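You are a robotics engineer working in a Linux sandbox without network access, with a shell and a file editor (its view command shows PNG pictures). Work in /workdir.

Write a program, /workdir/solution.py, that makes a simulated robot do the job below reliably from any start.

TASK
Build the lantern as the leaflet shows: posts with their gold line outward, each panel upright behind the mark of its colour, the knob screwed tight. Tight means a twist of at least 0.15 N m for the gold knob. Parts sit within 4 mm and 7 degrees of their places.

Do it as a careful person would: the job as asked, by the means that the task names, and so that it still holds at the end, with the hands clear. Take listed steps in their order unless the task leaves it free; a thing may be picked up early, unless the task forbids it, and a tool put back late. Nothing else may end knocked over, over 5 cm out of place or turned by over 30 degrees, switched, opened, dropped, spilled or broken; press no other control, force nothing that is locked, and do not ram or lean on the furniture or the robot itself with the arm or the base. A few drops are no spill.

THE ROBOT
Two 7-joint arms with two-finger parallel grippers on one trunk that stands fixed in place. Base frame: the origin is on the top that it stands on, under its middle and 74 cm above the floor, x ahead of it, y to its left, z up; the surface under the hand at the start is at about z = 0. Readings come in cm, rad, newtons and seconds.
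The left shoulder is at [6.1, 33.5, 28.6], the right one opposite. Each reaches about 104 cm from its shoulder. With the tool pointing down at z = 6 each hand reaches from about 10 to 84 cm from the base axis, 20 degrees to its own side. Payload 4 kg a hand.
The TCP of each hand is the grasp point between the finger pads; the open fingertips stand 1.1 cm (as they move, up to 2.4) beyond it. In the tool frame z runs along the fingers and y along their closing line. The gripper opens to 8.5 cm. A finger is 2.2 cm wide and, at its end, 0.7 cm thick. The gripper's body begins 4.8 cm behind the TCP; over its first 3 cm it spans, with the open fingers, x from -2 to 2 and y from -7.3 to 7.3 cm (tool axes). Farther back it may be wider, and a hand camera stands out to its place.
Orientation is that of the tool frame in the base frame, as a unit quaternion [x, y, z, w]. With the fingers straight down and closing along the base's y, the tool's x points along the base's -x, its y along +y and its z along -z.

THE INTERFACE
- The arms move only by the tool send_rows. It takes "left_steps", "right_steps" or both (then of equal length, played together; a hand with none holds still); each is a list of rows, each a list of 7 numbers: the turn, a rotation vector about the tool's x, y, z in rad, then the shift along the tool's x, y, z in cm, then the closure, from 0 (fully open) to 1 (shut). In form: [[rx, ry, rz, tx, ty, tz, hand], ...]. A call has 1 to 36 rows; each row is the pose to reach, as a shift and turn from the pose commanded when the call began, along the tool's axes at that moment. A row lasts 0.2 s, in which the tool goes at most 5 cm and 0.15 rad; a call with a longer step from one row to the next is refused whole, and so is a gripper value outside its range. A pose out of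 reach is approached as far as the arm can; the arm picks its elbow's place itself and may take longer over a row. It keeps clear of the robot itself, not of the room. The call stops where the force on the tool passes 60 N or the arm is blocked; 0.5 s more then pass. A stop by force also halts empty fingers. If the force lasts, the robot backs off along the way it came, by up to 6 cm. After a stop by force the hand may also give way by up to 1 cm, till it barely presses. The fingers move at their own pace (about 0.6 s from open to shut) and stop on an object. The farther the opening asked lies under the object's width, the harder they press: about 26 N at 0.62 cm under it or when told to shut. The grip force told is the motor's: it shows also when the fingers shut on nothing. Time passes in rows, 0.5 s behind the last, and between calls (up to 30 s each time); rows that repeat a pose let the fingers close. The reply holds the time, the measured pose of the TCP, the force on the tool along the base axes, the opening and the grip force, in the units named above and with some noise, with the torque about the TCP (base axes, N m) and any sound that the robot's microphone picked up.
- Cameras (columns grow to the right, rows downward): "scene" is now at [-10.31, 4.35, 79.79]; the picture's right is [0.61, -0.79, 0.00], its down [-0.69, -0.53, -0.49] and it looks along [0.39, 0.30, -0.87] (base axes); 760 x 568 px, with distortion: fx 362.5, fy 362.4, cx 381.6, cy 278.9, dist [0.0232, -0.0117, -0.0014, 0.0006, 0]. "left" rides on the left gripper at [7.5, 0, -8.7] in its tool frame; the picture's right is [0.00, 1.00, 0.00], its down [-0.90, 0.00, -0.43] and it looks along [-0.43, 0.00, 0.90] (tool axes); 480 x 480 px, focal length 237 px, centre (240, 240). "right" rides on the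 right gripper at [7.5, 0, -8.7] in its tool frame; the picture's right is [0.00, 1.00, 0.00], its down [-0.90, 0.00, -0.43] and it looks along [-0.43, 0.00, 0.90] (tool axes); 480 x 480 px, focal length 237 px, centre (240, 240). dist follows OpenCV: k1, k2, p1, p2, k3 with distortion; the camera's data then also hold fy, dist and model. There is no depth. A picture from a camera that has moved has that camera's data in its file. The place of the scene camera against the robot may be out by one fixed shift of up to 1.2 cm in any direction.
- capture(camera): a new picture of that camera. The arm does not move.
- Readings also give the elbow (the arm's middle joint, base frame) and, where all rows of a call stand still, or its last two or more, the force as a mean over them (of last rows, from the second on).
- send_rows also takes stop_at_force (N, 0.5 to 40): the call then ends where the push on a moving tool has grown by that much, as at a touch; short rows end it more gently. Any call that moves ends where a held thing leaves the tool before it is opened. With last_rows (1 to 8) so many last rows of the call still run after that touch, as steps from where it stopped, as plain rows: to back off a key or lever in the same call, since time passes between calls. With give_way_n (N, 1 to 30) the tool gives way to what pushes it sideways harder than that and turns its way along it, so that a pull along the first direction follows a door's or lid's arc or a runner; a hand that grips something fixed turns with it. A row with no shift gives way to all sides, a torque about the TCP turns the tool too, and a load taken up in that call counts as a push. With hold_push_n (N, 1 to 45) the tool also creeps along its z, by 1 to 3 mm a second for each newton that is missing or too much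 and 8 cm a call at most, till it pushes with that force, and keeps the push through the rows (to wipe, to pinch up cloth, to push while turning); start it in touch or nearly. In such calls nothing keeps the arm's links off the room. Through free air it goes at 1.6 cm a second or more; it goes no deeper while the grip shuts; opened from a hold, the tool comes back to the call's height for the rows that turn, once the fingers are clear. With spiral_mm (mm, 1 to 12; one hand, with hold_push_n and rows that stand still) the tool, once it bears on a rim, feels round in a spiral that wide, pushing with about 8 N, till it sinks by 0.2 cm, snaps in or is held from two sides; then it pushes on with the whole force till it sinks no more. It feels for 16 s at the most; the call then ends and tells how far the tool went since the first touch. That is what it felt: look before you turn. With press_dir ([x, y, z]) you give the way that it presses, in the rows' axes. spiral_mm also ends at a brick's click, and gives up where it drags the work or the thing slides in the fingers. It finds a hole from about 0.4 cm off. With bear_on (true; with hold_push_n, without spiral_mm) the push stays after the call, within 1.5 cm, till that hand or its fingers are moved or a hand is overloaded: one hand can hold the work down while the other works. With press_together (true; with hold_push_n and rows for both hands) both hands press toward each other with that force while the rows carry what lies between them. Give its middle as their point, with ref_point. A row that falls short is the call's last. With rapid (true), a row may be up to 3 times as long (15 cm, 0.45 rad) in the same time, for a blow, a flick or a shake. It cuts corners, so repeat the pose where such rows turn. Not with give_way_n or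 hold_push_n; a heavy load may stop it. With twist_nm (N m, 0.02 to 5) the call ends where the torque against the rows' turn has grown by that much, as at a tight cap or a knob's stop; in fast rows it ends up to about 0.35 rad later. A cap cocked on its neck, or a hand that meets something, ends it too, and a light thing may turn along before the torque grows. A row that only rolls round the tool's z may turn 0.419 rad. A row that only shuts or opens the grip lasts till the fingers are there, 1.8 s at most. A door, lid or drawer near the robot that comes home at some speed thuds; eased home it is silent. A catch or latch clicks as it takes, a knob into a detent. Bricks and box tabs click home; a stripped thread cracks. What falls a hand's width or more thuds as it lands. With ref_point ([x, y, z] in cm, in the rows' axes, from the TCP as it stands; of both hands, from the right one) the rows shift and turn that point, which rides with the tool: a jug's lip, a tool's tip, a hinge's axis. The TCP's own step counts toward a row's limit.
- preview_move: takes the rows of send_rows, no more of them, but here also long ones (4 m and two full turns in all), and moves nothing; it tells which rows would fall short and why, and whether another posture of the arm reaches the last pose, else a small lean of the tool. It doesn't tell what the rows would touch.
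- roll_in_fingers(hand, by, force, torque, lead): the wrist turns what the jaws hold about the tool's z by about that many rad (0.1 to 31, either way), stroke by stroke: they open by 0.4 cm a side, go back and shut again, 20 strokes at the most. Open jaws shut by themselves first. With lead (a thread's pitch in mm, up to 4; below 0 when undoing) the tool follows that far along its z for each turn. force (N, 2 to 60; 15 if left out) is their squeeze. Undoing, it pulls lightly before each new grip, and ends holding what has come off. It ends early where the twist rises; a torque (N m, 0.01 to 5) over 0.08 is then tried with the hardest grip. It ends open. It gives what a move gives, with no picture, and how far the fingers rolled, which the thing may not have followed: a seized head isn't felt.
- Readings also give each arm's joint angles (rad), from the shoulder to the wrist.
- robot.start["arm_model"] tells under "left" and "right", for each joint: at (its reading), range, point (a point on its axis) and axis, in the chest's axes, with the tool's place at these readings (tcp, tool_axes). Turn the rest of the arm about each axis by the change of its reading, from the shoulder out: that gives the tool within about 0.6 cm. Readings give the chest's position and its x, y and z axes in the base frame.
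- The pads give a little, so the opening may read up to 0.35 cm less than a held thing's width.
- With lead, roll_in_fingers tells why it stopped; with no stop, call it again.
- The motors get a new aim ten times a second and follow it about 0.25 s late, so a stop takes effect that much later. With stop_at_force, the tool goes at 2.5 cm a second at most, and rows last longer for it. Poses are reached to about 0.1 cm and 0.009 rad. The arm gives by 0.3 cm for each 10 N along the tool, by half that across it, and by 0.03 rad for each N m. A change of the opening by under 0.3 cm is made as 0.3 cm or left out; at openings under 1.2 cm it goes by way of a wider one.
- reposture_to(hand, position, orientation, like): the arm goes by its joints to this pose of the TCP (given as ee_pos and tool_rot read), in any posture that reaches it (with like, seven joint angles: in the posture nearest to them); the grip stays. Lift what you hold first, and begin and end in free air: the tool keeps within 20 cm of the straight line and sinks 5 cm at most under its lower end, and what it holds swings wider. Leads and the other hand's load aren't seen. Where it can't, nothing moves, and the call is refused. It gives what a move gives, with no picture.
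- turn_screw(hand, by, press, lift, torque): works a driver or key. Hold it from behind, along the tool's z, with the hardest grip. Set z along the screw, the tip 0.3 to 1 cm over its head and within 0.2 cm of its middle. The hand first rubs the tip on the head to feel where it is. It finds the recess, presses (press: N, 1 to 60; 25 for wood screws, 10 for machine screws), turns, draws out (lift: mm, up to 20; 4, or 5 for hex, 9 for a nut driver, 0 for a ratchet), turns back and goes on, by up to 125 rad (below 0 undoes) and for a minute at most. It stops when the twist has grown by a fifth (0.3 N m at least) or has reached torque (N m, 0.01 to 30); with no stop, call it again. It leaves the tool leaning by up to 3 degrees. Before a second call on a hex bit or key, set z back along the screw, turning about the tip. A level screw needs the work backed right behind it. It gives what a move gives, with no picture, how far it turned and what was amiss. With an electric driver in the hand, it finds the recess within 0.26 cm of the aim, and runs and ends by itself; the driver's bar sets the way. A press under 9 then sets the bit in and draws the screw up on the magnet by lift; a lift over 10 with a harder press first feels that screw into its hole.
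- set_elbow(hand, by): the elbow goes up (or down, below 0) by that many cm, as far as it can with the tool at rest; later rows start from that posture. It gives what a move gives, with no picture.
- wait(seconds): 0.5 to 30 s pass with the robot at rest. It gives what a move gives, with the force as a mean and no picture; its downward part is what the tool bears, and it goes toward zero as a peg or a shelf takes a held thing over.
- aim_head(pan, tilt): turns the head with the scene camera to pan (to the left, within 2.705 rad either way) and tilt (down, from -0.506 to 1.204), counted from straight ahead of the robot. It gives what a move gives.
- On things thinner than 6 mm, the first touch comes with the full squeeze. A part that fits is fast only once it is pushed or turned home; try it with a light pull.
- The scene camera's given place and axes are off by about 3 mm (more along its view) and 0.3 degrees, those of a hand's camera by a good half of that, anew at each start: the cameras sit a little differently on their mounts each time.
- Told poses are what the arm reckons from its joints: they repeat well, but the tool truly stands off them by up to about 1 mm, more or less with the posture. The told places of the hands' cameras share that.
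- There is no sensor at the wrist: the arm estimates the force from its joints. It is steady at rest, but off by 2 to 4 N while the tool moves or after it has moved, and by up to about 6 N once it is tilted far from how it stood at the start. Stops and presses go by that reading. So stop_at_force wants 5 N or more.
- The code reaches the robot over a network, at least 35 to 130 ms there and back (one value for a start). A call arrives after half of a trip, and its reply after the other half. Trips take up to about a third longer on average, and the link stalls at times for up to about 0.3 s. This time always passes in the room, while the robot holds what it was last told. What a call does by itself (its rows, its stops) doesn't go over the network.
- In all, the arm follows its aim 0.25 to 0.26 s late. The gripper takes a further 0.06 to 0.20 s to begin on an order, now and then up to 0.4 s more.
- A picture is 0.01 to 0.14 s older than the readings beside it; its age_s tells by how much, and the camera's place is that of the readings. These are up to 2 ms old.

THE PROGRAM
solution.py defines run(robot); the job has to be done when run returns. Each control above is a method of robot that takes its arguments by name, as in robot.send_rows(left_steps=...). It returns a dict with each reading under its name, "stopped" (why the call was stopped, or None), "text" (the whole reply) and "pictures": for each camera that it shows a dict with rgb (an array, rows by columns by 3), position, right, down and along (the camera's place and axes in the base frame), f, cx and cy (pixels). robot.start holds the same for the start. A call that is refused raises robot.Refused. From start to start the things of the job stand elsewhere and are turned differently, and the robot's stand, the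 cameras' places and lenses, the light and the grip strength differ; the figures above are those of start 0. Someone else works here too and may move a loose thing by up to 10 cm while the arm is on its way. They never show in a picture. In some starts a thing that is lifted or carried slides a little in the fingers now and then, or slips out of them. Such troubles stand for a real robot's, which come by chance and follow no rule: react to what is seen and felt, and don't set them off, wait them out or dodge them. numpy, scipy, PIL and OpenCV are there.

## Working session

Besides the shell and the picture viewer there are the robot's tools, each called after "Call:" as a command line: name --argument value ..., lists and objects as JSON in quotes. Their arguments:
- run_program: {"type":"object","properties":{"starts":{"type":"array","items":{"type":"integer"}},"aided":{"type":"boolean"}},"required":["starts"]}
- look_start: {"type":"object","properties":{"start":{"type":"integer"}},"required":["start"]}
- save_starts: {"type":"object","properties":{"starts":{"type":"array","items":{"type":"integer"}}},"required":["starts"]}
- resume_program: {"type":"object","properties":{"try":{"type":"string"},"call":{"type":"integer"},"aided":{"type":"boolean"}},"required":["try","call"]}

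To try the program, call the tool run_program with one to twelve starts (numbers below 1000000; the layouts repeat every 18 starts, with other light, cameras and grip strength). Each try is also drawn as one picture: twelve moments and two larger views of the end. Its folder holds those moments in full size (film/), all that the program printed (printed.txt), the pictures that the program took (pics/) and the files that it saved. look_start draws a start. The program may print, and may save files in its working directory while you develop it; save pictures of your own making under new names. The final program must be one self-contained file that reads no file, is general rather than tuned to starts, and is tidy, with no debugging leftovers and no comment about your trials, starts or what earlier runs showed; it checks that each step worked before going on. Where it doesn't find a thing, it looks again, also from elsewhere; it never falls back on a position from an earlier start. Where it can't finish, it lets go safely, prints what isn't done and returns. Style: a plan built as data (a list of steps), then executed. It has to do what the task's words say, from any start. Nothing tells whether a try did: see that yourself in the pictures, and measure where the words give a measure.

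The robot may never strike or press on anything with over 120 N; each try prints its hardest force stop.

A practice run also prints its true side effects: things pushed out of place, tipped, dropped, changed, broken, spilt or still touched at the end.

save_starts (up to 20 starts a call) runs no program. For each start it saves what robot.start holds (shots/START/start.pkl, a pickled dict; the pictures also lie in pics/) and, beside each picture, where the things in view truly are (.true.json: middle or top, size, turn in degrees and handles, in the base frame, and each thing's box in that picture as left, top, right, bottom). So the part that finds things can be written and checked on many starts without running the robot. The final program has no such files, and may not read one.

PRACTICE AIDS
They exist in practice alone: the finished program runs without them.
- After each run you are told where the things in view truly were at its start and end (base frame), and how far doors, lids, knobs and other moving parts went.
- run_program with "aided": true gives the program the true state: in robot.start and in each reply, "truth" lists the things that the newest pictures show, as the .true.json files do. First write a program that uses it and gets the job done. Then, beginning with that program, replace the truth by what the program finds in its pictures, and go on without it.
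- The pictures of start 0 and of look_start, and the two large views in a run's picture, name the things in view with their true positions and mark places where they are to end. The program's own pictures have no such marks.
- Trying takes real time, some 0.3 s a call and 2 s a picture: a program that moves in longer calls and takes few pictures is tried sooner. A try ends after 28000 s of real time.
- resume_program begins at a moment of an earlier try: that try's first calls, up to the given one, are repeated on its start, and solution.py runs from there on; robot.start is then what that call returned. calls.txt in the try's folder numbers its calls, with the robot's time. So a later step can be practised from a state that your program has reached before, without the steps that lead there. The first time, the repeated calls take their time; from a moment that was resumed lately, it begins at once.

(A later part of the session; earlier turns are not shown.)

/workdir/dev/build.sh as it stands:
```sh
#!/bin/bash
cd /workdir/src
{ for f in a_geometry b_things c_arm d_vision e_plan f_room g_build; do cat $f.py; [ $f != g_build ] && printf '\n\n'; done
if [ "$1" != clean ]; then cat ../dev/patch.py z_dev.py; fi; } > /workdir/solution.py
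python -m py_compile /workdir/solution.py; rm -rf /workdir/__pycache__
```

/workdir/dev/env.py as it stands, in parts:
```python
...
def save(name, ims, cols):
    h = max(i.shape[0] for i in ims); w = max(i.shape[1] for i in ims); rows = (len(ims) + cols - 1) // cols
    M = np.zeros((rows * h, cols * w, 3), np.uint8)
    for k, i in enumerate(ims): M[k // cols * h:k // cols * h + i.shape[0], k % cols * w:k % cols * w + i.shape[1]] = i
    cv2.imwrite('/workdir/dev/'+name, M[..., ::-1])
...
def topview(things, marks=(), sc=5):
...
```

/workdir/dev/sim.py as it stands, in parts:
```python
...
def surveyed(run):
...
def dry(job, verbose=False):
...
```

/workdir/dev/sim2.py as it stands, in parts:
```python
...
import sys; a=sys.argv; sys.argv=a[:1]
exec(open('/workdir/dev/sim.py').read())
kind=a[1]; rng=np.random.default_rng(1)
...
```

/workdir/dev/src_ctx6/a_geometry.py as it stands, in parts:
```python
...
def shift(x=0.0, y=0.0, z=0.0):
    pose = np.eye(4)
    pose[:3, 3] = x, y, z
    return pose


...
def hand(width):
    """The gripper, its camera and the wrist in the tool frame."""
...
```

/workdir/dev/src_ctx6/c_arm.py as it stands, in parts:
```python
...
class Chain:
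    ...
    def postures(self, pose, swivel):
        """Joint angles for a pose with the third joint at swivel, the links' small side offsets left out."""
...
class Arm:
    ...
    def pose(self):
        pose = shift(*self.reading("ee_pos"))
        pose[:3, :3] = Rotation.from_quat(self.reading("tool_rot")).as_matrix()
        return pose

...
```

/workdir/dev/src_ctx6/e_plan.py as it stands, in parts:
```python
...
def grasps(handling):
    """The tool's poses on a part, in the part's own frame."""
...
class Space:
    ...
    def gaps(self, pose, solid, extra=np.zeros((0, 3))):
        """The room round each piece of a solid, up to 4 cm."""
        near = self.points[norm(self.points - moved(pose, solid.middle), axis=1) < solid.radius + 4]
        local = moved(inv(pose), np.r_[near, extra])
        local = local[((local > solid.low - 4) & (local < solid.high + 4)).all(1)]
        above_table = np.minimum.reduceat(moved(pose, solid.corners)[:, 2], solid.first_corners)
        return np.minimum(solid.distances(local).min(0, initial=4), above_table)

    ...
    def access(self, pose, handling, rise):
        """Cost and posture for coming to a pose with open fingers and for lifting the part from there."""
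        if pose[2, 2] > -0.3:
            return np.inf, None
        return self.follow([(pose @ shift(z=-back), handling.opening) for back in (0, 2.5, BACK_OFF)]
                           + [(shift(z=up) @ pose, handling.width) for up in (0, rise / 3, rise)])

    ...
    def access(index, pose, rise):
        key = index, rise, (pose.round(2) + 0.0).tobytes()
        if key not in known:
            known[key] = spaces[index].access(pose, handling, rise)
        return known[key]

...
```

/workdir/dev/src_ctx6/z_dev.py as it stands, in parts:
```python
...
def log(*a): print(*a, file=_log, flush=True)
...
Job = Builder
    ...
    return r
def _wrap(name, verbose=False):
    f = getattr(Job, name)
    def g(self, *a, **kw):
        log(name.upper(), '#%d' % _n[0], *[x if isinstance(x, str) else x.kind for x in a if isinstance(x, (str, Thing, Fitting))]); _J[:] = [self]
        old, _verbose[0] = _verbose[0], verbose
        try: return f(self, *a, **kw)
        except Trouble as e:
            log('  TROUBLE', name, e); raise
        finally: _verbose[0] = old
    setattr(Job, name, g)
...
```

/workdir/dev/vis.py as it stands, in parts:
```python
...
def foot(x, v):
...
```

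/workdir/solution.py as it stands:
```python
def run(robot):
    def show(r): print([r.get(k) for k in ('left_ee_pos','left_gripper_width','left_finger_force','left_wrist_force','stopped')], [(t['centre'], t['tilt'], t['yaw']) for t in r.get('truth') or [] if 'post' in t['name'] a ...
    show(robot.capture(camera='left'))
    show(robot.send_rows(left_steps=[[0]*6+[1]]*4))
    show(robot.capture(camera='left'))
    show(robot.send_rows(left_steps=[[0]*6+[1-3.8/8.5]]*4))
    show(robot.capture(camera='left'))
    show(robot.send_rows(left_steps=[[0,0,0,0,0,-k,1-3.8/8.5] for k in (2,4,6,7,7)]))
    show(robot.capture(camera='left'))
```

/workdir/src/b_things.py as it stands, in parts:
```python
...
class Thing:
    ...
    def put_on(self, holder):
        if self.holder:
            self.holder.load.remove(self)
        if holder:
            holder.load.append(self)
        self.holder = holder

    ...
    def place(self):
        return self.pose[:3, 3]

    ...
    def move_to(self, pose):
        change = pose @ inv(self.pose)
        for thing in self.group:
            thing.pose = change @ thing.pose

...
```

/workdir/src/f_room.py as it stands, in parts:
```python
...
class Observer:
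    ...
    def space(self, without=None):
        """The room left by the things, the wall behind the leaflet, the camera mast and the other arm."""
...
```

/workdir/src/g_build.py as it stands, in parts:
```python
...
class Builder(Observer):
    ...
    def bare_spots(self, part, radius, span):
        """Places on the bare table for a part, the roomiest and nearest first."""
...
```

```bash
cd /workdir; cat > dev/t26.py <<'EOF'
import sys; sys.argv=sys.argv[:1]
exec(open('/workdir/dev/sim.py').read())
job=surveyed('021_start5'); out,st=dry(job); foot=job.the('foot')
for p,c in zip(job.all('post'),CORNERS): p.move_to(foot.pose@c@shift(z=.6)); p.put_on(foot)
job.the('lamp').move_to(foot.pose@shift(z=2)); job.the('lamp').put_on(foot)
for p,c in zip(job.all('panel'),RED_PANEL.seats): p.move_to(foot.pose@c[0]); p.put_on(foot)
for k,z in (('crown',CROWN_SEAT),('roof',ROOF_SEAT)): job.the(k).move_to(foot.pose@shift(z=z)); job.the(k).put_on(foot)
k=job.the('knob'); print(k.pose, norm(k.place[:2]-job.chain.base)); sp=job.space(k)
save('o.png',[topview(job.things)],1)
for h in (REGRIPS['knob'][0],FLAT_GRIPS['knob']):
    ok=[(round(np.degrees(np.arcsin(-g.pose[2,0]))),round(sp.access(k.pose@g.pose,h,h.rise)[0],1)) for g in grasps(h)]
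    print([o for o in ok if o[1]<1e9])
    for g in grasps(h):
        P=k.pose@g.pose
        if P[2,2]<-.3 and abs(P[2,1])<.2: print(P[:3,2].round(2), P[:3,0].round(2), sp.gaps(P,hand(h.opening)).min().round(2), len(job.chain.postures(P,0)))
print(job.bare_spots(k,1.4,(32,55)), job.bare_spots(k,k.shape.solid.radius+2,(40,56)))
EOF
python dev/t26.py
```

```text
[[-0.    -0.646 -0.764 -9.928]
 [ 0.    -0.764  0.646  0.51 ]
 [-1.    -0.     0.     1.33 ]
 [ 0.     0.     0.     1.   ]] 36.17794231335095
[]
[ 0.72 -0.61 -0.34] [ 0.26 -0.22  0.94] -0.63 0
[ 0.54 -0.46 -0.71] [ 0.54 -0.46  0.71] -0.56 0
[ 0.72 -0.61 -0.34] [-0.26  0.22 -0.94] -4.67 0
[ 0.54 -0.46 -0.71] [-0.54  0.46 -0.71] -0.14 0
[]
[-0.  0. -1.] [ 0.76 -0.65 -0.  ] -3.04 1
[ 0.26 -0.22 -0.94] [ 0.72 -0.61  0.34] -1.97 2
[-0.26  0.22 -0.94] [ 0.72 -0.61 -0.34] -4.53 2
[ 0.54 -0.46 -0.71] [ 0.54 -0.46  0.71] -1.11 0
[-0.54  0.46 -0.71] [ 0.54 -0.46 -0.71] -3.03 2
[ 0.  0. -1.] [-0.76  0.65 -0.  ] -3.04 1
[ 0.26 -0.22 -0.94] [-0.72  0.61 -0.34] -1.88 2
[-0.26  0.22 -0.94] [-0.72  0.61  0.34] -4.53 2
[ 0.54 -0.46 -0.71] [-0.54  0.46 -0.71] -0.6 0
[-0.54  0.46 -0.71] [-0.54  0.46  0.71] -3.03 2
[array([-32.017,  -2.999]), array([-28.017,  -8.999])] [array([-32.017,  -6.999])]
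```

View /workdir/dev/o.png

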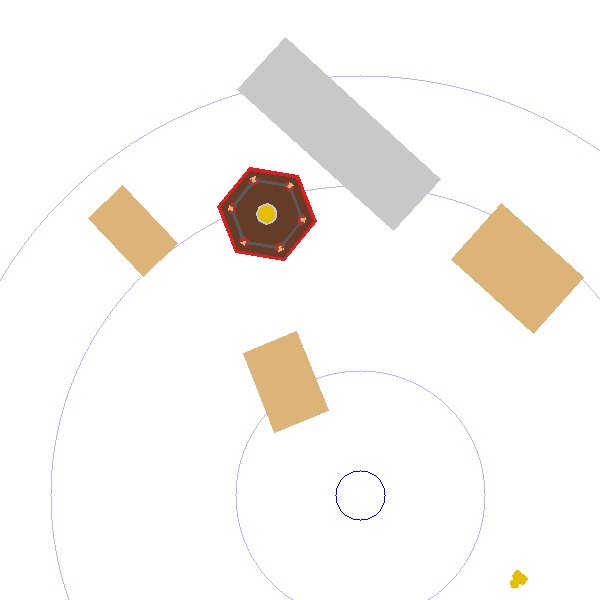

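```bash
cd /workdir; (python dev/sim.py 022_start23 > /tmp/s1.txt 2>&1; python dev/sim2.py post 022_start23 021_start2 020_start9 >> /tmp/s1.txt 2>&1;  python dev/sim2.py lamp 022_start23 021_start2 >> /tmp/s1.txt 2>&1) &  (python dev/sim2.py panel 022_start23 021_start2 020_start9 > /tmp/s2.txt 2>&1; python dev/sim2.py knob 022_start23 021_start2 >> /tmp/s2.txt 2>&1); wait; cat /tmp/s1.txt /tmp/s2.txt | cut -c1-300
```

```text
022_start23 r=59 26s 73 39 40 la4@40 po3@-10 po3@-18 po3@-18 po3@-18 po4@-10 po5@0 pa3@-18 pa3@-10 pa3@-10 pa5@25 pa6@25 pa6@25 cr3@-12 ro3@12 kn5@-45 [ASIDE knob True by 5 tilt 0] kn2@0
t23 r 54 gap 1.2 6s po3@65 [ASIDE post True by 12 tilt 0] po3@-18 OTHER
t23 r 88 gap 4.1 3s po3@10 [ASIDE post False by 0 tilt 90] po2@-18 OTHER
t23 r 84 gap 1.0 3s po3@10 [ASIDE post False by 0 tilt 90] po2@-18 OTHER
rt2 r 52 gap 3.2 7s po3@55 [ASIDE post True by 11 tilt 0] po3@-10 OK
rt2 r 81 gap 3.2 4s po2@0 [ASIDE post False by 0 tilt 90] po3@-18 OTHER
rt2 r 46 gap 1.8 6s po5@65 [ASIDE post True by 6 tilt 0] po3@-18 OTHER
rt9 r 71 gap 1.8 18s po3@-70 [ASIDE post True by 16 tilt 90] po2@-55 [ASIDE post True by 4 tilt 0] po2@-18 OTHER
rt9 r 74 gap 1.1 10s po2@10 [ASIDE post False by 0 tilt 90] po2@-18 OTHER
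rt9 r 78 gap 1.3 19s po7@70 [ASIDE post True by 37 tilt 90] po2@55 [ASIDE post True by 5 tilt 0] po2@-18 OTHER
t23 r 59 gap 1.4 10s la2@70 [ASIDE lamp True by 3 tilt 90] la5@40 OK
t23 r 58 gap 2.4 1s la8@40 OK
t23 r 55 gap 4.8 1s la5@40 OK
rt2 r 36 gap 1.9 11s la6@-56 [ASIDE lamp True by 4 tilt 0] la4@40 OK
rt2 r 39 gap 2.8 1s la9@-56 OK
rt2 r 43 gap 3.3 10s la1@90 [ASIDE lamp True by 3 tilt 90] la7@-56 OK
t23 r 13 gap 4.1 3s pa5@45 [ASIDE panel False by 0 tilt 90] pa5@25 OTHER
t23 r 46 gap 2.9 2s pa7@-65 [ASIDE panel True by 12 tilt 0] pa3@10 OK
t23 r 45 gap 1.1 2s pa8@-65 [ASIDE panel True by 29 tilt 90] pa8@40 OK
rt2 r 30 gap 3.5 3s pa7@55 [ASIDE panel True by 20 tilt 0] pa3@10 OK
rt2 r 15 gap 4.5 2s pa11@65 [ASIDE panel True by 15 tilt 0] pa5@32 OTHER
rt2 r 14 gap 3.3 3s pa9@-55 [ASIDE panel True by 60 tilt 90] pa5@32 OK
rt9 r 21 gap 1.3 2s pa12@70 [ASIDE panel True by 54 tilt 90] pa5@40 OK
rt9 r 14 gap 2.4 3s pa10@35 [ASIDE panel True by 57 tilt 90] pa6@40 OK
rt9 r 44 gap 3.0 2s pa6@45 [ASIDE panel True by 31 tilt 90] pa5@40 OK
t23 r 52 gap 5.8 5s kn1@90 [ASIDE knob True by 2 tilt 90] kn5@45 [ASIDE knob True by 2 tilt 0] kn2@0 OK
t23 r 52 gap 3.2 5s kn3@70 [ASIDE knob True by 7 tilt 90] kn4@-45 [ASIDE knob True by 2 tilt 0] kn2@0 OK
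t23 r 49 gap 6.8 2s kn6@45 [ASIDE knob True by 5 tilt 0] kn2@0 OK
rt2 r 34 gap 5.3 5s kn2@90 [ASIDE knob True by 7 tilt 90] kn4@45 [ASIDE knob True by 2 tilt 0] kn2@0 OK
rt2 r 38 gap 4.5 5s kn2@90 [ASIDE knob True by 8 tilt 90] kn7@45 [ASIDE knob True by 1 tilt 0] kn2@0 OK
rt2 r 38 gap 6.8 2s kn5@-45 [ASIDE knob True by 6 tilt 0] kn2@0 OK
```

```bash
cd /workdir; python - <<'EOF'
s=open('/workdir/src/z_dev.py').read()
s=s.replace("def _wrap(name, verbose=False):","""_pinch = Job.pinch
def pinch(self, move):
    try: _pinch(self, move)
    finally: log('  pinch', move.part.kind, 't%.0f' % self.arm.reply['time_s'], 'w %.2f' % self.arm.width, 'lean %.0f' % np.degrees(np.arcsin(-move.grasp[2, 0])))
Job.pinch = pinch
def _wrap(name, verbose=False):""")
open('/workdir/src/z_dev.py','w').write(s)
EOF
dev/build.sh; wc -l solution.py
```

```text
1873 solution.py
```

Call:
run_program --starts '[36,47,39,43,53,49]' --aided true

```text
start 36: the program ran to its end; ended at 1342 s after 608 calls; force stops 0; side effects: none; picture: runs/025_start36/film.png
truly, at the start (base frame, cm): lantern foot middle [24.7, 40.3, 9.9], turned 29.0 degrees; lantern lamp middle [7.3, 44.2, 2.4], turned -159.0 degrees; lantern post middle [2.8, 71.4, 7.6], turned 165.0 degrees; red lantern panel middle [2.8, 19.5, 6.0], turned -82.0 degrees; lantern post middle [1.4, 66.1, 7.6], turned 165.0 degrees; cream lantern panel middle [3.9, 11.2, 6.0], turned -82.0 degrees; lantern post middle [0.0, 60.8, 7.6], turned 165.0 degrees; red lantern panel middle [6.8, 20.0, 6.0], turned -82.0 degrees; lantern post middle [7.7, 70.2, 7.6], turned 165.0 degrees; cream lantern panel middle [7.9, 11.7, 6.0], turned -82.0 degrees; lantern post middle [6.3, 64.8, 7.6], turned 165.0 degrees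; red lantern panel middle [10.7, 20.6, 6.0], turned -82.0 degrees; lantern post middle [4.9, 59.5, 7.6], turned 165.0 degrees; cream lantern panel middle [11.9, 12.2, 6.0], turned -82.0 degrees; lantern crown middle [25.6, 69.9, 1.4], turned 143.0 degrees; lantern roof middle [28.6, 12.2, 2.3], turned 1.0 degrees
truly, at the end (base frame, cm): lantern foot middle [30.1, 47.0, 9.9], turned 29.0 degrees; lantern lamp middle [30.1, 47.0, 4.4], turned -130.0 degrees; lantern post middle [39.4, 74.1, 0.8], turned 42.0 degrees; red lantern panel middle [2.8, 19.5, 6.0], turned -82.0 degrees; lantern post middle [36.2, 50.5, 7.4], turned 29.0 degrees; cream lantern panel middle [3.9, 11.2, 6.0], turned -82.0 degrees; lantern post middle [0.0, 60.5, 7.6], turned 165.0 degrees; red lantern panel middle [6.8, 20.0, 6.0], turned -82.0 degrees; lantern post middle [25.7, 51.9, 2.7], turned 7.0 degrees; cream lantern panel middle [7.9, 11.7, 6.0], turned -82.0 degrees; lantern post middle [30.2, 54.1, 7.4], turned 90.0 degrees; red lantern panel middle [10.7, 20.6, 6.0], turned -82.0 degrees; lantern post middle [24.0, 50.6, 7.4], turned 150.0 degrees; cream lantern panel middle [11.9, 12.2, 6.0], turned -82.0 degrees; lantern crown middle [25.6, 69.9, 1.4], turned 143.0 degrees; lantern roof middle [28.6, 12.2, 2.3], turned 1.0 degrees
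set post 4: the part slipped out of the fingers
set post 4: the post is not where it was
set post 4: the post does not go into its place
set post 4: the post is not in its slot
set post 4: the fingers did not close on the post as expected
set post 4: the post is not where it was
Not done: set post 4; set post 5; set post 6; slide in red panel 1; slide in red panel 2; slide in red panel 3; slide in cream panel 1; slide in cream panel 2; slide in cream panel 3; put on the crown; put on the roof; screw the knob tight; take the hand clear

start 47: the program ran to its end; ended at 1799 s after 727 calls; force stops 0; side effects: none; picture: runs/025_start47/film.png
truly, at the start (base frame, cm): lantern foot middle [57.6, 51.2, 9.9], turned 34.0 degrees; lantern lamp middle [30.0, 65.8, 2.4], turned -173.0 degrees; lantern post middle [50.6, 78.7, 7.6], turned 133.0 degrees; red lantern panel middle [24.2, 49.6, 6.0], turned -133.0 degrees; lantern post middle [46.6, 74.9, 7.6], turned 133.0 degrees; cream lantern panel middle [18.4, 43.5, 6.0], turned -133.0 degrees; lantern post middle [42.6, 71.1, 7.6], turned 133.0 degrees; red lantern panel middle [27.1, 46.9, 6.0], turned -133.0 degrees; lantern post middle [54.0, 75.0, 7.6], turned 133.0 degrees; cream lantern panel middle [21.3, 40.8, 6.0], turned -133.0 degrees; lantern post middle [50.1, 71.3, 7.6], turned 133.0 degrees; red lantern panel middle [30.0, 44.2, 6.0], turned -133.0 degrees; lantern post middle [46.1, 67.5, 7.6], turned 133.0 degrees; cream lantern panel middle [24.3, 38.0, 6.0], turned -133.0 degrees; lantern crown middle [74.8, 73.5, 1.4], turned 99.0 degrees; lantern roof middle [38.6, 33.2, 2.3], turned -141.0 degrees
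truly, at the end (base frame, cm): lantern foot middle [57.7, 51.2, 9.9], turned 33.0 degrees; red lantern panel middle [51.5, 50.8, 7.4], turned -87.0 degrees; lantern post middle [58.1, 44.2, 7.4], turned -86.0 degrees; cream lantern panel middle [55.0, 45.7, 7.4], turned 153.0 degrees; lantern post middle [51.8, 47.4, 7.4], turned -147.0 degrees; lantern post middle [51.4, 54.4, 7.4], turned 154.0 degrees; lantern crown middle [57.7, 51.3, 14.4], turned 94.0 degrees; lantern roof middle [57.7, 51.3, 16.8], turned -146.0 degrees; gold knob middle [57.7, 51.2, 20.7], turned 129.0 degrees; lantern leaflet middle [70.9, 28.0, 13.3], turned -136.0 degrees; post holder middle [48.2, 73.2, 1.1], turned -137.0 degrees; lantern carton middle [43.7, -4.8, 6.0], turned -132.0 degrees
slide in cream panel 1: the panel does not sit in its place
slide in cream panel 1: the panel does not sit in its place
screw the knob tight: the knob is not tight yet
The lantern is built.

start 39: the program ran to its end; ended at 783 s after 306 calls; force stops 0; side effects: none; picture: runs/025_start39/film.png
truly, at the start (base frame, cm): lantern foot middle [52.1, 47.7, 9.9], turned 53.0 degrees; lantern lamp middle [58.9, 62.2, 2.4], turned 121.0 degrees; lantern post middle [57.7, 83.1, 7.6], turned 132.0 degrees; red lantern panel middle [25.3, 55.4, 6.0], turned -130.0 degrees; lantern post middle [53.6, 79.4, 7.6], turned 132.0 degrees; cream lantern panel middle [19.9, 48.9, 6.0], turned -130.0 degrees; lantern post middle [49.5, 75.7, 7.6], turned 132.0 degrees; red lantern panel middle [28.4, 52.8, 6.0], turned -130.0 degrees; cream lantern panel middle [23.0, 46.4, 6.0], turned -130.0 degrees; lantern post middle [57.0, 75.7, 7.6], turned 132.0 degrees; red lantern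 panel middle [31.4, 50.2, 6.0], turned -130.0 degrees; lantern post middle [52.9, 72.0, 7.6], turned 132.0 degrees; cream lantern panel middle [26.0, 43.8, 6.0], turned -130.0 degrees; lantern crown middle [71.6, 71.4, 1.4], turned -126.0 degrees; lantern roof middle [29.4, 28.9, 2.3], turned -133.0 degrees; gold knob middle [38.4, 57.9, 1.7], turned -137.0 degrees
truly, at the end (base frame, cm): lantern foot middle [52.1, 47.7, 9.9], turned 53.0 degrees; lantern lamp middle [52.1, 47.7, 4.4], turned 43.0 degrees; lantern post middle [57.7, 83.1, 7.6], turned 132.0 degrees; red lantern panel middle [25.3, 55.4, 6.0], turned -130.0 degrees; lantern post middle [53.6, 79.4, 7.6], turned 132.0 degrees; cream lantern panel middle [19.9, 48.9, 6.0], turned -130.0 degrees; lantern post middle [49.5, 75.7, 7.6], turned 132.0 degrees; red lantern panel middle [28.4, 52.8, 6.0], turned -130.0 degrees; cream lantern panel middle [23.0, 46.4, 6.0], turned -130.0 degrees; lantern post middle [57.0, 75.7, 7.6], turned 132.0 degrees; red lantern panel middle [31.4, 50.2, 6.0], turned -130.0 degrees; lantern post middle [54.5, 50.3, 2.8], turned -105.0 degrees; cream lantern panel middle [26.0, 43.8, 6.0], turned -130.0 degrees; lantern crown middle [71.6, 71.4, 1.4], turned -126.0 degrees; lantern roof middle [29.4, 28.9, 2.3], turned -133.0 degrees; gold knob middle [38.4, 57.9, 1.7], turned -137.0 degrees
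set post 1: the post does not sit in its place
set post 1: the post is lost
set post 1: the post is lost
set post 1: the post is lost
set post 1: the post is lost
set post 1: the post is lost
Not done: set post 1; set post 2; set post 3; set post 4; set post 5; set post 6; slide in red panel 1; slide in red panel 2; slide in red panel 3; slide in cream panel 1; slide in cream panel 2; slide in cream panel 3; put on the crown; put on the roof; screw the knob tight; take the hand clear

start 43: the program ran to its end; ended at 1356 s after 557 calls; force stops 0; side effects: none; picture: runs/025_start43/film.png
truly, at the start (base frame, cm): lantern foot middle [55.2, 49.8, 9.9], turned 70.0 degrees; lantern lamp middle [67.5, 87.1, 2.4], turned 173.0 degrees; lantern post middle [61.4, 82.3, 7.6], turned 136.0 degrees; red lantern panel middle [27.2, 57.8, 6.0], turned -136.0 degrees; lantern post middle [57.5, 78.4, 7.6], turned 136.0 degrees; cream lantern panel middle [21.2, 52.0, 6.0], turned -136.0 degrees; lantern post middle [53.7, 74.4, 7.6], turned 136.0 degrees; red lantern panel middle [30.0, 55.0, 6.0], turned -136.0 degrees; cream lantern panel middle [24.0, 49.1, 6.0], turned -136.0 degrees; lantern post middle [61.1, 74.9, 7.6], turned 136.0 degrees; red lantern panel middle [32.8, 52.1, 6.0], turned -136.0 degrees; lantern post middle [57.3, 70.9, 7.6], turned 136.0 degrees; cream lantern panel middle [26.8, 46.2, 6.0], turned -136.0 degrees; lantern crown middle [74.1, 67.4, 1.4], turned -126.0 degrees; lantern roof middle [34.1, 28.4, 2.3], turned -53.0 degrees; gold knob middle [44.8, 65.8, 1.7], turned -103.0 degrees
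truly, at the end (base frame, cm): lantern foot middle [55.1, 49.8, 9.9], turned 70.0 degrees; lantern post middle [48.1, 48.5, 7.4], turned -170.0 degrees; cream lantern panel middle [49.2, 51.8, 7.4], turned -110.0 degrees; lantern post middle [50.5, 55.1, 7.4], turned 131.0 degrees; lantern post middle [59.6, 44.3, 7.4], turned -50.0 degrees; red lantern panel middle [50.3, 45.8, 7.4], turned -49.0 degrees; lantern post middle [52.7, 43.1, 7.4], turned -110.0 degrees; cream lantern panel middle [56.2, 43.6, 7.4], turned 10.0 degrees; lantern crown middle [55.1, 49.7, 14.4], turned -170.0 degrees; lantern roof middle [55.1, 49.8, 16.8], turned -50.0 degrees; gold knob middle [55.1, 49.8, 20.7], turned -91.0 degrees; lantern leaflet middle [78.9, 40.8, 13.3], turned -133.0 degrees; post holder middle [59.2, 76.7, 1.1], turned -134.0 degrees; panel holder middle [27.1, 51.8, 1.1], turned -136.0 degrees
The lantern is built.

start 53: the program ran to its end; ended at 1132 s after 503 calls; force stops 0; side effects: none; picture: runs/025_start53/film.png
truly, at the start (base frame, cm): lantern foot middle [56.3, 49.3, 9.9], turned 161.0 degrees; lantern lamp middle [36.3, 51.9, 2.4], turned 138.0 degrees; lantern post middle [50.5, 78.4, 7.6], turned 142.0 degrees; red lantern panel middle [19.9, 50.7, 6.0], turned -129.0 degrees; lantern post middle [47.1, 74.0, 7.6], turned 142.0 degrees; lantern post middle [43.7, 69.7, 7.6], turned 142.0 degrees; red lantern panel middle [23.0, 48.2, 6.0], turned -129.0 degrees; lantern post middle [54.5, 75.3, 7.6], turned 142.0 degrees; cream lantern panel middle [17.8, 41.6, 6.0], turned -129.0 degrees; lantern post middle [51.1, 71.0, 7.6], turned 142.0 degrees; red lantern panel middle [26.2, 45.7, 6.0], turned -129.0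 degrees; lantern post middle [47.7, 66.6, 7.6], turned 142.0 degrees; cream lantern panel middle [20.9, 39.1, 6.0], turned -129.0 degrees; lantern crown middle [72.9, 66.6, 1.4], turned 33.0 degrees; lantern roof middle [34.0, 29.1, 2.3], turned 148.0 degrees; gold knob middle [41.8, 57.2, 1.3], turned -33.0 degrees
truly, at the end (base frame, cm): lantern foot middle [56.3, 49.3, 9.9], turned 161.0 degrees; lantern post middle [63.0, 47.0, 7.4], turned -19.0 degrees; red lantern panel middle [50.2, 48.0, 7.4], turned -79.0 degrees; lantern post middle [49.7, 51.6, 7.4], turned 161.0 degrees; cream lantern panel middle [16.3, 42.4, 6.0], turned -130.0 degrees; lantern post middle [51.0, 44.6, 7.4], turned -139.0 degrees; red lantern panel middle [21.4, 48.9, 6.0], turned -129.0 degrees; lantern post middle [61.7, 53.9, 7.4], turned 41.0 degrees; cream lantern panel middle [18.9, 40.1, 6.0], turned -130.0 degrees; lantern post middle [55.0, 56.2, 7.4], turned 101.0 degrees; red lantern panel middle [60.5, 44.5, 7.4], turned 41.0 degrees; lantern post middle [57.7, 42.3, 7.4], turned -79.0 degrees; cream lantern panel middle [21.8, 37.7, 6.0], turned -130.0 degrees; lantern crown middle [72.9, 66.6, 1.4], turned 33.0 degrees; lantern roof middle [34.0, 29.1, 2.3], turned 148.0 degrees; gold knob middle [41.8, 57.2, 1.3], turned -33.0 degrees
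slide in red panel 3: the foot is not where it was
slide in red panel 3: the panel is not in its slot
slide in red panel 3: the panel is not where it was
slide in red panel 3: the fingers did not close on the panel as expected
slide in red panel 3: the fingers did not close on the panel as expected
slide in red panel 3: the panel is not where it was
Not done: slide in red panel 3; slide in cream panel 1; slide in cream panel 2; slide in cream panel 3; put on the crown; put on the roof; screw the knob tight; take the hand clear

start 49: the program ran to its end; ended at 1282 s after 538 calls; force stops 0; side effects: none; picture: runs/025_start49/film.png
truly, at the start (base frame, cm): lantern foot middle [50.1, 48.5, 9.9], turned -61.0 degrees; lantern lamp middle [41.4, 65.9, 2.4], turned -166.0 degrees; lantern post middle [51.1, 81.5, 7.6], turned 134.0 degrees; red lantern panel middle [22.8, 50.8, 6.0], turned -145.0 degrees; lantern post middle [47.1, 77.7, 7.6], turned 134.0 degrees; cream lantern panel middle [15.9, 45.9, 6.0], turned -145.0 degrees; lantern post middle [43.2, 73.9, 7.6], turned 134.0 degrees; red lantern panel middle [25.1, 47.5, 6.0], turned -145.0 degrees; lantern post middle [54.6, 78.0, 7.6], turned 134.0 degrees; cream lantern panel middle [18.2, 42.7, 6.0], turned -145.0 degrees; lantern post middle [50.6, 74.1, 7.6], turned 134.0 degrees; red lantern panel middle [27.4, 44.2, 6.0], turned -145.0 degrees; lantern post middle [46.7, 70.3, 7.6], turned 134.0 degrees; cream lantern panel middle [20.5, 39.4, 6.0], turned -145.0 degrees; lantern crown middle [80.9, 60.8, 1.4], turned 170.0 degrees; lantern roof middle [35.2, 27.0, 2.3], turned -110.0 degrees
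truly, at the end (base frame, cm): lantern foot middle [50.1, 48.5, 9.9], turned -61.0 degrees; lantern post middle [46.4, 42.5, 7.4], turned -121.0 degrees; lantern post middle [43.1, 48.6, 7.4], turned 180.0 degrees; cream lantern panel middle [44.7, 51.7, 7.4], turned -121.0 degrees; lantern post middle [53.5, 42.3, 7.4], turned -62.0 degrees; red lantern panel middle [44.7, 45.5, 7.4], turned -62.0 degrees; lantern post middle [46.7, 54.7, 7.4], turned 119.0 degrees; cream lantern panel middle [50.0, 42.3, 7.4], turned 178.0 degrees; lantern crown middle [50.1, 48.5, 14.4], turned 179.0 degrees; lantern roof middle [50.1, 48.5, 16.8], turned -121.0 degrees; gold knob middle [50.1, 48.5, 20.7], turned -64.0 degrees; lantern leaflet middle [66.8, 25.4, 13.3], turned -135.0 degrees; lantern carton middle [43.7, -4.8, 6.0], turned -132.0 degrees; post holder middle [48.7, 76.0, 1.1], turned -136.0 degrees; panel holder middle [21.8, 44.9, 1.1], turned -145.0 degrees
The lantern is built.
```

```bash
cd /workdir; sed -n '/^ASSEMBLE.*post/,$p' runs/025_start39/log.txt | cut -c1-210 | head -60
```

```text
ASSEMBLE #80 post
 moves post ['2.4@-10', '2.9@-10', '3.1@-18', '3.3@-18', '3.7@-18', '4.7@-18'] q [-0.69 0.73 0.00 1.36 0.01 0.88 -0.03] [-0.46 0.49 0.00 1.84 -0.02 0.64 0.08] 2.1s
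  fit post rack [27, 28] s0.65 d [-0.02 0.02 0.00] [0 0 -0] z 0.00 
  search post rack 0.39 [55.4 77.6 0.0]
  fit post rack [27, 28] s0.88 d [-0.13 -0.16 0.00] [0 0 -10] z 0.00 
  best post rack [27, 28] [0.65 0.65] d [0.01 0.00 0.00] [0 0 -3] z 0.00 
  agree post rack 0.25
  agree post rack 0.20
  agree post rack 0.28
  best post rack [27, 28] [0.65 0.36 0.31] d [0.00 -0.00 0.00] [0 0 0] z 0.00 
  best post [27, 28] [0.61] d [0.00 -0.01 0.00] [0 0 -6] z 0.90 T [-0.01 0.03 -0.10] yaw 1.4 tilt 0/0
  pinch post t226 w 1.57 lean -10
  fit foot [29, 30] s0.85 d [-0.02 0.02 0.00] [0 0 -2] z 0.00 T [0.10 0.11 0.05] yaw 0.6 tilt 0/0
LOWER #99
  best post [31] [0.38 0.38 0.35] d [-0.05 -0.20 0.18] [-10 4 4] z 5.74 T [-0.17 0.06 -0.24] yaw 1.5 tilt 0/1
   #102 send t239 [49.13 54.02 15.03] e [0.08 0.00 2.40] F [-2 3 -0] w 1.57 TOUCH
  best post [32] [0.51 0.49 0.37] d [-0.08 -0.24 0.18] [-14 4 4] z 2.99 T [-0.37 -0.05 -0.39] yaw 0.7 tilt 2/1
   #106 send t244 [49.03 54.03 15.04] e [-0.05 0.01 2.58] F [-2 0 0] w 1.57 TOUCH
  best post [33] [0.50 0.46 0.41] d [0.02 -0.20 0.09] [-13 1 5] z 3.02 T [-0.51 -0.11 -0.52] yaw 0.3 tilt 3/1
   #110 send t248 [48.98 54.06 15.03] e [0.02 -0.02 2.66] F [-2 1 -0] w 1.57 TOUCH
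  best post [34] [0.58 0.56 0.47] d [-0.02 -0.30 -0.06] [-24 2 -2] z 2.99 T [-0.72 -0.22 -0.39] yaw -0.2 tilt 5/1
   #114 send t252 [48.90 54.00 15.03] e [0.04 0.02 2.59] F [-1 1 1] w 1.57 TOUCH
  best post [35] [0.50 0.48 0.43] d [0.01 -0.01 -0.02] [-3 1 1] z 2.95 T [-0.68 -0.21 -0.35] yaw -0.7 tilt 6/0
   #118 send t256 [48.93 53.86 15.01] e [-0.06 -0.01 2.54] F [-1 2 0] w 1.57 TOUCH
  best post [36] [0.49 0.49 0.43] d [0.01 0.04 -0.08] [-0 -2 -6] z 2.88 T [-0.70 -0.21 -0.28] yaw 0.1 tilt 7/0
   #122 send t260 [49.32 54.00 15.02] e [0.09 0.00 2.47] F [-1 2 -0] w 1.57 TOUCH
  best post [37] [0.54 0.50 0.44] d [-0.03 -0.12 -0.07] [-10 1 1] z 2.78 T [-0.77 -0.20 -0.18] yaw -0.4 tilt 7/1
   #126 send t265 [49.16 54.14 14.99] e [-0.01 -0.01 2.37] F [-2 1 -2] w 1.57 TOUCH
  best post [38] [0.46 0.46 0.43] d [-0.00 0.27 -0.08] [15 0 1] z 2.68 T [-0.68 -0.18 -0.08] yaw -0.5 tilt 8/1
   #130 send t269 [49.12 54.24 14.96] e [0.03 -0.00 2.26] F [0 1 -1] w 1.57 TOUCH
  best post [39] [0.49 0.44 0.41] d [-0.01 -0.11 0.05] [-7 0 -0] z 2.69 T [-0.74 -0.19 -0.19] yaw -0.5 tilt 8/1
   #134 send t273 [48.92 54.21 14.94] e [-0.02 0.03 2.28] F [-2 1 -0] w 1.57 TOUCH
  best post [40] [0.46 0.45 0.39] d [-0.02 -0.03 -0.01] [-2 1 1] z 2.66 T [-0.82 -0.23 -0.16] yaw -0.5 tilt 9/0
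   #138 send t278 [48.86 54.00 14.95] e [-0.01 -0.04 2.28] F [1 2 0] w 1.57 TOUCH
  best post [41] [0.58 0.47 0.46] d [-0.02 0.28 -0.03] [19 3 6] z 2.57 T [-0.71 -0.12 -0.07] yaw -0.5 tilt 9/1
   #142 send t282 [48.99 53.91 14.94] e [0.01 0.01 2.24] F [1 1 1] w 1.57 TOUCH
  best post [42] [0.44 0.44 0.41] d [-0.01 -0.10 -0.02] [-5 1 -2] z 2.63 T [-0.81 -0.16 -0.03] yaw -0.9 tilt 9/0
   #146 send t286 [49.11 53.85 14.92] e [0.02 0.02 2.20] F [-2 1 0] w 1.57 TOUCH
  best post [43] [0.49 0.49 0.46] d [-0.05 -0.03 -0.06] [-3 1 -7] z 2.58 T [-0.85 -0.16 -0.08] yaw -0.1 tilt 10/0
   #150 send t290 [49.19 53.92 14.90] e [-0.03 -0.01 2.12] F [-0 1 0] w 1.57 TOUCH
  best post [44] [0.53 0.51 0.51] d [0.08 -0.15 -0.08] [-17 -4 -3] z 2.46 T [-0.90 -0.21 0.04] yaw -0.4 tilt 11/1
   #154 send t295 [49.58 54.00 14.83] e [0.09 -0.06 1.97] F [-0 0 -0] w 1.57 TOUCH
  best post [45] [0.48 0.47 0.43] d [0.03 0.20 -0.71] [4 -2 -7] z 1.71 T [-0.81 -0.26 0.79] yaw -0.1 tilt 13/0
   #158 send t299 [49.62 54.19 14.78] e [-0.11 0.07 1.21] F [-1 -0 -0] w 1.57 TOUCH
CHECK_SEATED #160 post
  fit foot [46, 47] s0.67 d [-0.02 -0.03 0.00] [0 0 1] z 0.00 T [0.13 0.11 0.05] yaw 0.6 tilt 0/0
  search foot 0.36 [51.8 47.3 0.0]
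  fit foot [46, 47] s0.42 d [0.12 0.22 0.00] [0 0 1] z 0.00 T [0.15 0.17 0.05] yaw -10.1 tilt 0/0
  best foot [46, 47] [0.68] d [0.02 0.06 0.00] [0 0 -188] z 0.00 T [0.13 0.11 0.05] yaw 0.6 tilt 0/0
  best foot [46, 47] [0.67 0.33 0.33] d [-0.00 0.00 0.00] [0 0 0] z 0.00 T [0.13 0.11 0.05] yaw 0.6 tilt 0/0
  fit post [46, 47] s0.38 d [-0.00 -0.01 -0.11] [11 -8 -3] z 0.49 T [5.11 -3.77 -4.49] yaw 142.8 tilt 90/1
  agree post -0.06
  TROUBLE check_seated the post does not sit in its place
  TROUBLE assemble the post does not sit in its place
RECOVER #164
  fit roof [53, 54] s0.61 d [-0.15 -0.16 0.00] [0 0 -2] z 0.00 T [0.14 0.09 0.00] yaw -0.0 tilt 0/0
  search roof 0.89 [29.4 28.9 0.0]
  fit roof [53, 54] s0.62 d [-0.13 -0.14 0.00] [0 0 12] z 0.00 T [0.14 0.09 0.00] yaw -0.0 tilt 0/0
  fit roof [53, 54] s0.29 d [0.09 0.27 0.00] [0 0 -63] z 0.00 T [1.19 -0.05 0.00] yaw -1.3 tilt 0/0
  fit roof [53, 54] s0.30 d [-0.11 -0.22 0.00] [0 0 22] z 0.00 T [-1.59 0.50 0.00] yaw 1.9 tilt 0/0
```

```bash
cd /workdir; awk '/^ASSEMBLE.*post/{n++} n>=4' runs/025_start36/log.txt | cut -c1-190 | grep -v "^  fit post.*s0.[0-4]" | head -150
```

```text
ASSEMBLE #203 post
 moves post ['4.9@-10', '4.9@10', '6.4@25'] q [-1.57 0.29 0.00 2.17 -0.10 0.51 0.35] [-0.43 0.38 0.00 2.04 -0.13 0.87 2.63] 1.7s
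  fit post rack [64, 65] s0.77 d [0.04 -0.08 0.00] [0 0 4] z 0.00 
  search post rack 0.50 [3.8 65.6 0.0]
  fit post rack [64, 65] s0.91 d [-0.05 -0.08 0.00] [0 0 -44] z 0.00 
  fit post rack [64, 65] s0.51 d [0.59 -0.13 0.00] [0 0 154] z 0.00 
  best post rack [64, 65] [0.76 0.76] d [-0.00 -0.02 0.00] [0 0 1] z 0.00 
  best post rack [64, 65] [0.77 0.44 0.42] d [0.00 0.00 0.00] [0 0 0] z 0.00 
  best post [64, 65] [0.73] d [-0.00 -0.00 0.00] [0 0 -0] z 0.90 T [-0.00 -0.04 -0.10] yaw 0.7 tilt 0/0
  pinch post t460 w 1.56 lean -10
   #219 repo t468 [26.33 61.10 32.57] e [-0.40 0.31 -0.03] F [-2 1 -0] w 0.0 heard: thud stopped (left hand): the held thing left the tool; the commanded pose is now the measured one
  TROUBLE assemble the part slipped out of the fingers
RECOVER #219
  fit roof [71, 72] s0.81 d [0.00 -0.03 0.00] [0 0 1] z 0.00 T [-0.02 0.06 0.00] yaw 0.1 tilt 0/0
  fit foot [71, 72] s0.75 d [0.01 0.08 -0.00] [-0 -0 -2] z -0.00 T [0.02 -0.02 0.05] yaw -0.3 tilt 0/0
  search foot 0.50 [30.0 47.0 0.0]
  fit foot [71, 72] s0.81 d [0.09 -0.01 0.00] [0 -0 -33] z 0.00 T [0.01 -0.03 0.05] yaw -0.4 tilt 0/0
  best foot [71, 72] [0.75 0.75] d [-0.01 -0.00 -0.00] [0 -0 -2] z -0.00 T [0.02 -0.02 0.05] yaw -0.3 tilt 0/0
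  best foot [71, 72] [0.75 0.37 0.36] d [0.00 -0.00 0.00] [0 0 0] z -0.00 T [0.02 -0.02 0.05] yaw -0.3 tilt 0/0
  fit crown [71, 72] s0.84 d [-0.02 0.00 0.00] [0 0 3] z 0.00 T [0.07 0.02 0.00] yaw -0.4 tilt 0/0
  fit post rack [71, 72] s0.80 d [-0.13 -0.09 0.00] [0 0 -5] z 0.00 
  search post rack 0.69 [3.8 65.2 0.0]
  fit post rack [71, 72] s0.87 d [-0.25 0.26 0.00] [0 0 9] z 0.00 
  best post rack [71, 72] [0.80 0.80] d [0.04 -0.06 0.00] [0 0 -10] z 0.00 
  best post rack [71, 72] [0.80 0.54 0.50] d [-0.00 -0.00 0.00] [0 0 -1] z 0.00 
  fit panel rack [71, 72] s0.82 d [-0.03 -0.03 0.00] [0 0 -1] z 0.00 
  fit knob [71, 72] s0.72 d [-0.05 0.03 -0.00] [0 0 1] z 0.00 
  search knob 0.81 [5.4 50.2 0.0]
  fit knob [71, 72] s0.69 d [-0.13 0.12 0.00] [-0 0 3] z -0.00 
  fit knob [71, 72] s0.47 d [0.00 -0.03 0.12] [-38 -0 0] z 1.33 
  fit knob [71, 72] s0.44 d [0.00 -0.27 -0.29] [-62 -0 0] z 1.33 
  fit knob [71, 72] s0.47 d [0.00 -0.16 0.35] [1 -0 -0] z 1.33 
  fit knob [71, 72] s0.49 d [0.00 -0.03 0.25] [28 0 -0] z 1.33 
  best knob [71, 72] [0.72 0.70] d [-0.00 0.00 0.00] [-0 -0 -2] z 0.00 
  agree knob 0.26
  agree knob 0.18
  agree knob 0.18
  agree knob 0.25
  best knob [71, 72] [0.72 0.46 0.43] d [0.00 -0.00 0.00] [0 0 1] z 0.00 
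FIND_LOST #235 post
  agree post -0.24
  agree post -0.53
  agree post -0.35
  agree post -0.59
  agree post -0.07
  agree post -0.49
  agree post -0.44
  agree post -0.65
  agree post 0.05
  agree post -0.44
  agree post -0.21
  agree post -0.57
  agree post -0.24
  agree post -0.46
  agree post -0.22
  agree post -0.60
  agree post -0.27
  agree post -0.36
  best post [75, 76] [0.00 0.00 0.00] d [1.54 17.63 -20.52] [-62 94 1662] z 0.94 T [-4.92 1.24 -0.14] yaw 0.3 tilt 0/1
  search post
  fallen post 0.06 [27.8 50.7 11.7] 145
EXAMINE #245 post
  best post [79, 80] [0.66 0.65 0.64] d [-0.12 -0.04 13.73] [-2734 1500 -6] z 6.19 T [-0.31 -1.66 -1.04] yaw 14.6 tilt 90/112
ASSEMBLE #255 post
SET_ASIDE #255 post
 moves post ['4.2@10'] q [-0.85 0.80 0.00 1.25 -0.11 1.24 -0.57] [-0.43 0.38 0.00 2.04 -0.13 0.87 -0.51] 1.0s
 moves post ['5.4@10'] q [-1.46 0.80 0.00 1.25 -0.00 1.27 -0.00] [-0.23 0.27 0.00 2.22 0.06 0.82 0.20] 1.0s
 moves post ['3.6@65'] q [-1.13 1.00 0.00 1.58 -0.26 1.41 2.55] [-1.33 1.13 0.00 1.34 -1.00 1.46 -0.62] 1.0s
  search post
  best post [81, 82] [0.25] d [-0.00 0.05 -0.08] [0 0 0] z 6.05 T [-0.33 -1.23 -0.98] yaw 12.6 tilt 90/111
  agree post 0.10
  best post [81, 82] [0.40 0.31 0.29] d [0.00 0.74 -1.23] [22 19 11] z 6.05 T [-0.38 0.14 -0.98] yaw 14.4 tilt 90/111
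  TROUBLE set_aside the post is not where it was
  TROUBLE assemble the post is not where it was
RECOVER #262
  fit roof [88, 89] s0.84 d [0.01 0.02 0.00] [0 0 0] z 0.00 T [-0.02 0.04 0.00] yaw 0.1 tilt 0/0
  fit foot [88, 89] s0.79 d [0.02 -0.03 0.00] [0 0 2] z 0.00 T [-0.01 -0.00 0.05] yaw -0.4 tilt 0/0
  search foot 0.54 [30.0 47.1 0.0]
  fit foot [88, 89] s0.86 d [0.12 0.01 0.00] [-0 0 53] z 0.00 T [-0.03 -0.00 0.05] yaw -0.4 tilt 0/0
  fit foot [88, 89] s0.88 d [0.11 0.12 0.00] [0 0 -109] z -0.00 T [-0.03 -0.00 0.05] yaw -0.4 tilt 0/0
  best foot [88, 89] [0.79 0.68] d [-0.01 -0.01 0.00] [0 0 1047] z 0.00 T [-0.02 -0.00 0.05] yaw -0.4 tilt 0/0
  best foot [88, 89] [0.79 0.39 0.39] d [-0.00 0.00 -0.00] [-0 -0 -0] z 0.00 T [-0.01 -0.00 0.05] yaw -0.4 tilt 0/0
  fit crown [88, 89] s0.85 d [0.03 -0.03 0.00] [0 0 -1] z 0.00 T [0.03 0.04 0.00] yaw -0.4 tilt 0/0
  fit post rack [88, 89] s0.81 d [0.07 0.01 0.00] [0 0 0] z 0.00 
  fit panel rack [88, 89] s0.82 d [-0.00 -0.01 0.00] [0 0 0] z 0.00 
  fit knob [88, 89] s0.72 d [0.05 -0.02 0.00] [0 0 0] z 0.00 
  search knob 0.82 [5.4 50.2 0.0]
  fit knob [88, 89] s0.71 d [-0.12 0.13 0.00] [0 0 3] z 0.00 
  fit knob [88, 89] s0.40 d [0.00 0.15 0.18] [-14 -0 0] z 1.33 
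  fit knob [88, 89] s0.54 d [0.00 -0.08 0.30] [30 0 -0] z 1.33 
  fit knob [88, 89] s0.44 d [0.00 0.12 0.32] [83 -0 -0] z 1.33 
  fit knob [88, 89] s0.52 d [0.00 -0.10 0.03] [85 0 -0] z 1.33 
  best knob [88, 89] [0.71 0.70] d [0.00 -0.00 0.00] [0 -0 -2] z 0.00 
  agree knob 0.28
  agree knob 0.15
  agree knob 0.26
  best knob [88, 89] [0.71 0.43 0.41] d [0.00 0.00 -0.00] [0 0 1] z 0.00 
FIND_LOST #279 post
  agree post 0.26
  agree post -0.10
  agree post 0.24
  agree post 0.06
  agree post 0.14
  best post [92, 93] [0.47 0.43 0.40] d [0.02 0.17 -0.13] [12 3 1] z 5.98 T [-0.30 -1.48 -0.94] yaw 13.4 tilt 90/111
  search post
  fallen post 0.08 [25.0 60.9 3.3] 99
  fit post [92, 93] s0.52 d [0.09 0.27 -0.06] [35 -47 211] z 2.63 T [0.32 -2.34 0.22] yaw -0.3 tilt 90/90
  fit post [92, 93] s0.51 d [0.13 -0.77 0.15] [-40 -53 -142] z 2.26 T [0.31 -1.28 0.07] yaw 179.4 tilt 90/87
EXAMINE #288 post
  fit post [96, 97] s0.50 d [0.04 0.01 0.10] [1 -2 49] z 2.66 T [0.29 -2.24 0.21] yaw -0.0 tilt 90/90
  best post [96, 97] [0.81 0.74 0.70] d [-0.11 -0.05 0.01] [-18 6 -2063] z 2.54 T [0.27 -2.24 -0.06] yaw 0.4 tilt 90/89
  fit post [96, 97] s0.56 d [0.02 -0.00 0.01] [-2 -3 10] z 2.52 T [0.26 -2.23 -0.06] yaw 0.7 tilt 90/89
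ASSEMBLE #298 post
SET_ASIDE #298 post
 moves post ['4.7@18'] q [-0.92 0.87 0.00 1.16 -0.22 1.35 -0.69] [-0.20 0.39 0.00 2.11 0.08 0.95 0.15] 1.1s
 moves post ['5.5@10'] q [-1.48 0.79 0.00 1.26 -0.04 1.26 -0.19] [-0.23 0.27 0.00 2.22 0.06 0.82 0.20] 1.1s
 moves post ['6.0@10'] q [-1.58 0.79 0.00 1.27 -0.02 1.26 -0.09] [-0.23 0.27 0.00 2.22 0.06 0.82 0.20] 1.0s
 moves post ['5.4@10'] q [-1.38 0.81 0.00 1.22 -0.05 1.27 -0.28] [-0.23 0.27 0.00 2.22 0.06 0.82 0.20] 0.8s
 moves post ['5.8@10', '5.9@10'] q [-1.71 0.33 0.00 2.14 -0.14 0.51 -2.62] [-0.23 0.29 0.00 2.23 0.06 0.80 0.20] 1.6s
  fit post rack [98, 99] s0.86 d [0.04 0.00 0.00] [0 0 -1] z 0.00 
  best post [98, 99] [0.85] d [0.00 -0.01 0.00] [0 0 9] z 0.90 T [0.04 0.05 -0.10] yaw -0.2 tilt 0/0
  pinch post t756 w 1.56 lean 10
  fit foot [100, 101] s0.79 d [0.02 0.03 -0.00] [0 0 2] z 0.00 T [-0.02 -0.04 0.05] yaw -0.6 tilt 0/0
  search foot 0.59 [29.8 47.1 0.0]
  fit foot [100, 101] s0.89 d [0.23 -0.18 -0.00] [0 -0 52] z -0.00 T [-0.01 -0.05 0.05] yaw -0.5 tilt 0/0
  best foot [100, 101] [0.79 0.79] d [-0.00 -0.01 0.00] [0 -0 1] z 0.00 T [-0.02 -0.04 0.05] yaw -0.6 tilt 0/0
  agree foot 0.29
  best foot [100, 101] [0.80 0.36 0.32] d [0.00 -0.00 0.00] [0 0 0] z 0.00 T [-0.02 -0.04 0.05] yaw -0.6 tilt 0/0
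LOWER #316
  best post [102] [0.69 0.66 0.58] d [0.03 0.28 0.10] [22 -1 4] z 5.68 T [-0.17 0.05 0.12] yaw 0.2 tilt 1/1
   #319 send t783 [30.29 39.92 14.09] e [-0.02 -0.04 2.06] F [0 1 -0] w 1.56 TOUCH
  best post [103] [0.69 0.69 0.62] d [0.02 0.28 0.08] [19 -2 0] z 2.51 T [-0.34 0.00 0.10] yaw -0.7 tilt 2/1
   #323 send t787 [30.48 40.05 14.07] e [0.11 0.09 2.12] F [-2 2 0] w 1.56 TOUCH
  best post [104] [0.62 0.59 0.59] d [-0.00 0.24 0.03] [20 2 4] z 2.54 T [-0.41 0.02 0.07] yaw -0.9 tilt 4/1
   #327 send t792 [30.21 40.07 14.06] e [-0.06 -0.02 2.14] F [-1 2 1] w 1.56 TOUCH
  best post [105] [0.61 0.61 0.54] d [0.02 0.30 -0.04] [23 -2 -3] z 2.47 T [-0.57 0.09 0.04] yaw -0.2 tilt 4/2
   #331 send t796 [30.10 39.95 14.05] e [-0.05 -0.03 2.09] F [1 -0 1] w 1.56 TOUCH
  best post [106] [0.64 0.56 0.54] d [-0.02 -0.06 -0.03] [4 1 5] z 2.45 T [-0.48 0.05 0.15] yaw -1.0 tilt 6/0
   #335 send t800 [30.39 39.89 14.03] e [0.04 0.03 2.04] F [-0 0 1] w 1.56 TOUCH
  best post [107] [0.65 0.55 0.51] d [-0.02 -0.04 -0.05] [4 2 5] z 2.42 T [-0.42 0.09 0.18] yaw -0.4 tilt 7/0
   #339 send t804 [30.67 39.94 14.03] e [0.02 -0.02 1.99] F [0 -1 0] w 1.56 TOUCH
  best post [108] [0.57 0.57 0.55] d [0.06 0.10 0.05] [4 -2 -5] z 2.40 T [-0.49 0.09 0.10] yaw -0.1 tilt 7/0
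   #343 send t808 [30.55 40.16 14.03] e [0.01 0.02 2.03] F [-0 2 0] w 1.56 TOUCH
  best post [109] [0.57 0.56 0.51] d [-0.01 0.13 -0.03] [10 -0 -1] z 2.40 T [-0.57 0.02 0.20] yaw -0.6 tilt 7/1
   #347 send t812 [30.33 40.15 14.00] e [-0.06 -0.03 1.98] F [-2 0 0] w 1.56 TOUCH
  best post [110] [0.61 0.60 0.53] d [-0.02 0.16 0.02] [11 -0 -0] z 2.34 T [-0.67 0.07 0.16] yaw -0.6 tilt 7/1
   #351 send t816 [30.19 40.11 14.02] e [-0.03 0.01 2.02] F [-1 0 1] w 1.56 TOUCH
  best post [111] [0.54 0.49 0.45] d [0.00 -0.04 -0.03] [-3 1 2] z 2.39 T [-0.69 0.04 0.11] yaw -0.9 tilt 8/0
   #355 send t821 [30.19 39.98 14.00] e [0.03 0.00 1.98] F [-1 -0 0] w 1.56 TOUCH
  best post [112] [0.55 0.50 0.49] d [-0.02 0.06 0.01] [6 0 -0] z 2.38 T [-0.65 0.03 0.12] yaw -0.3 tilt 8/0
```

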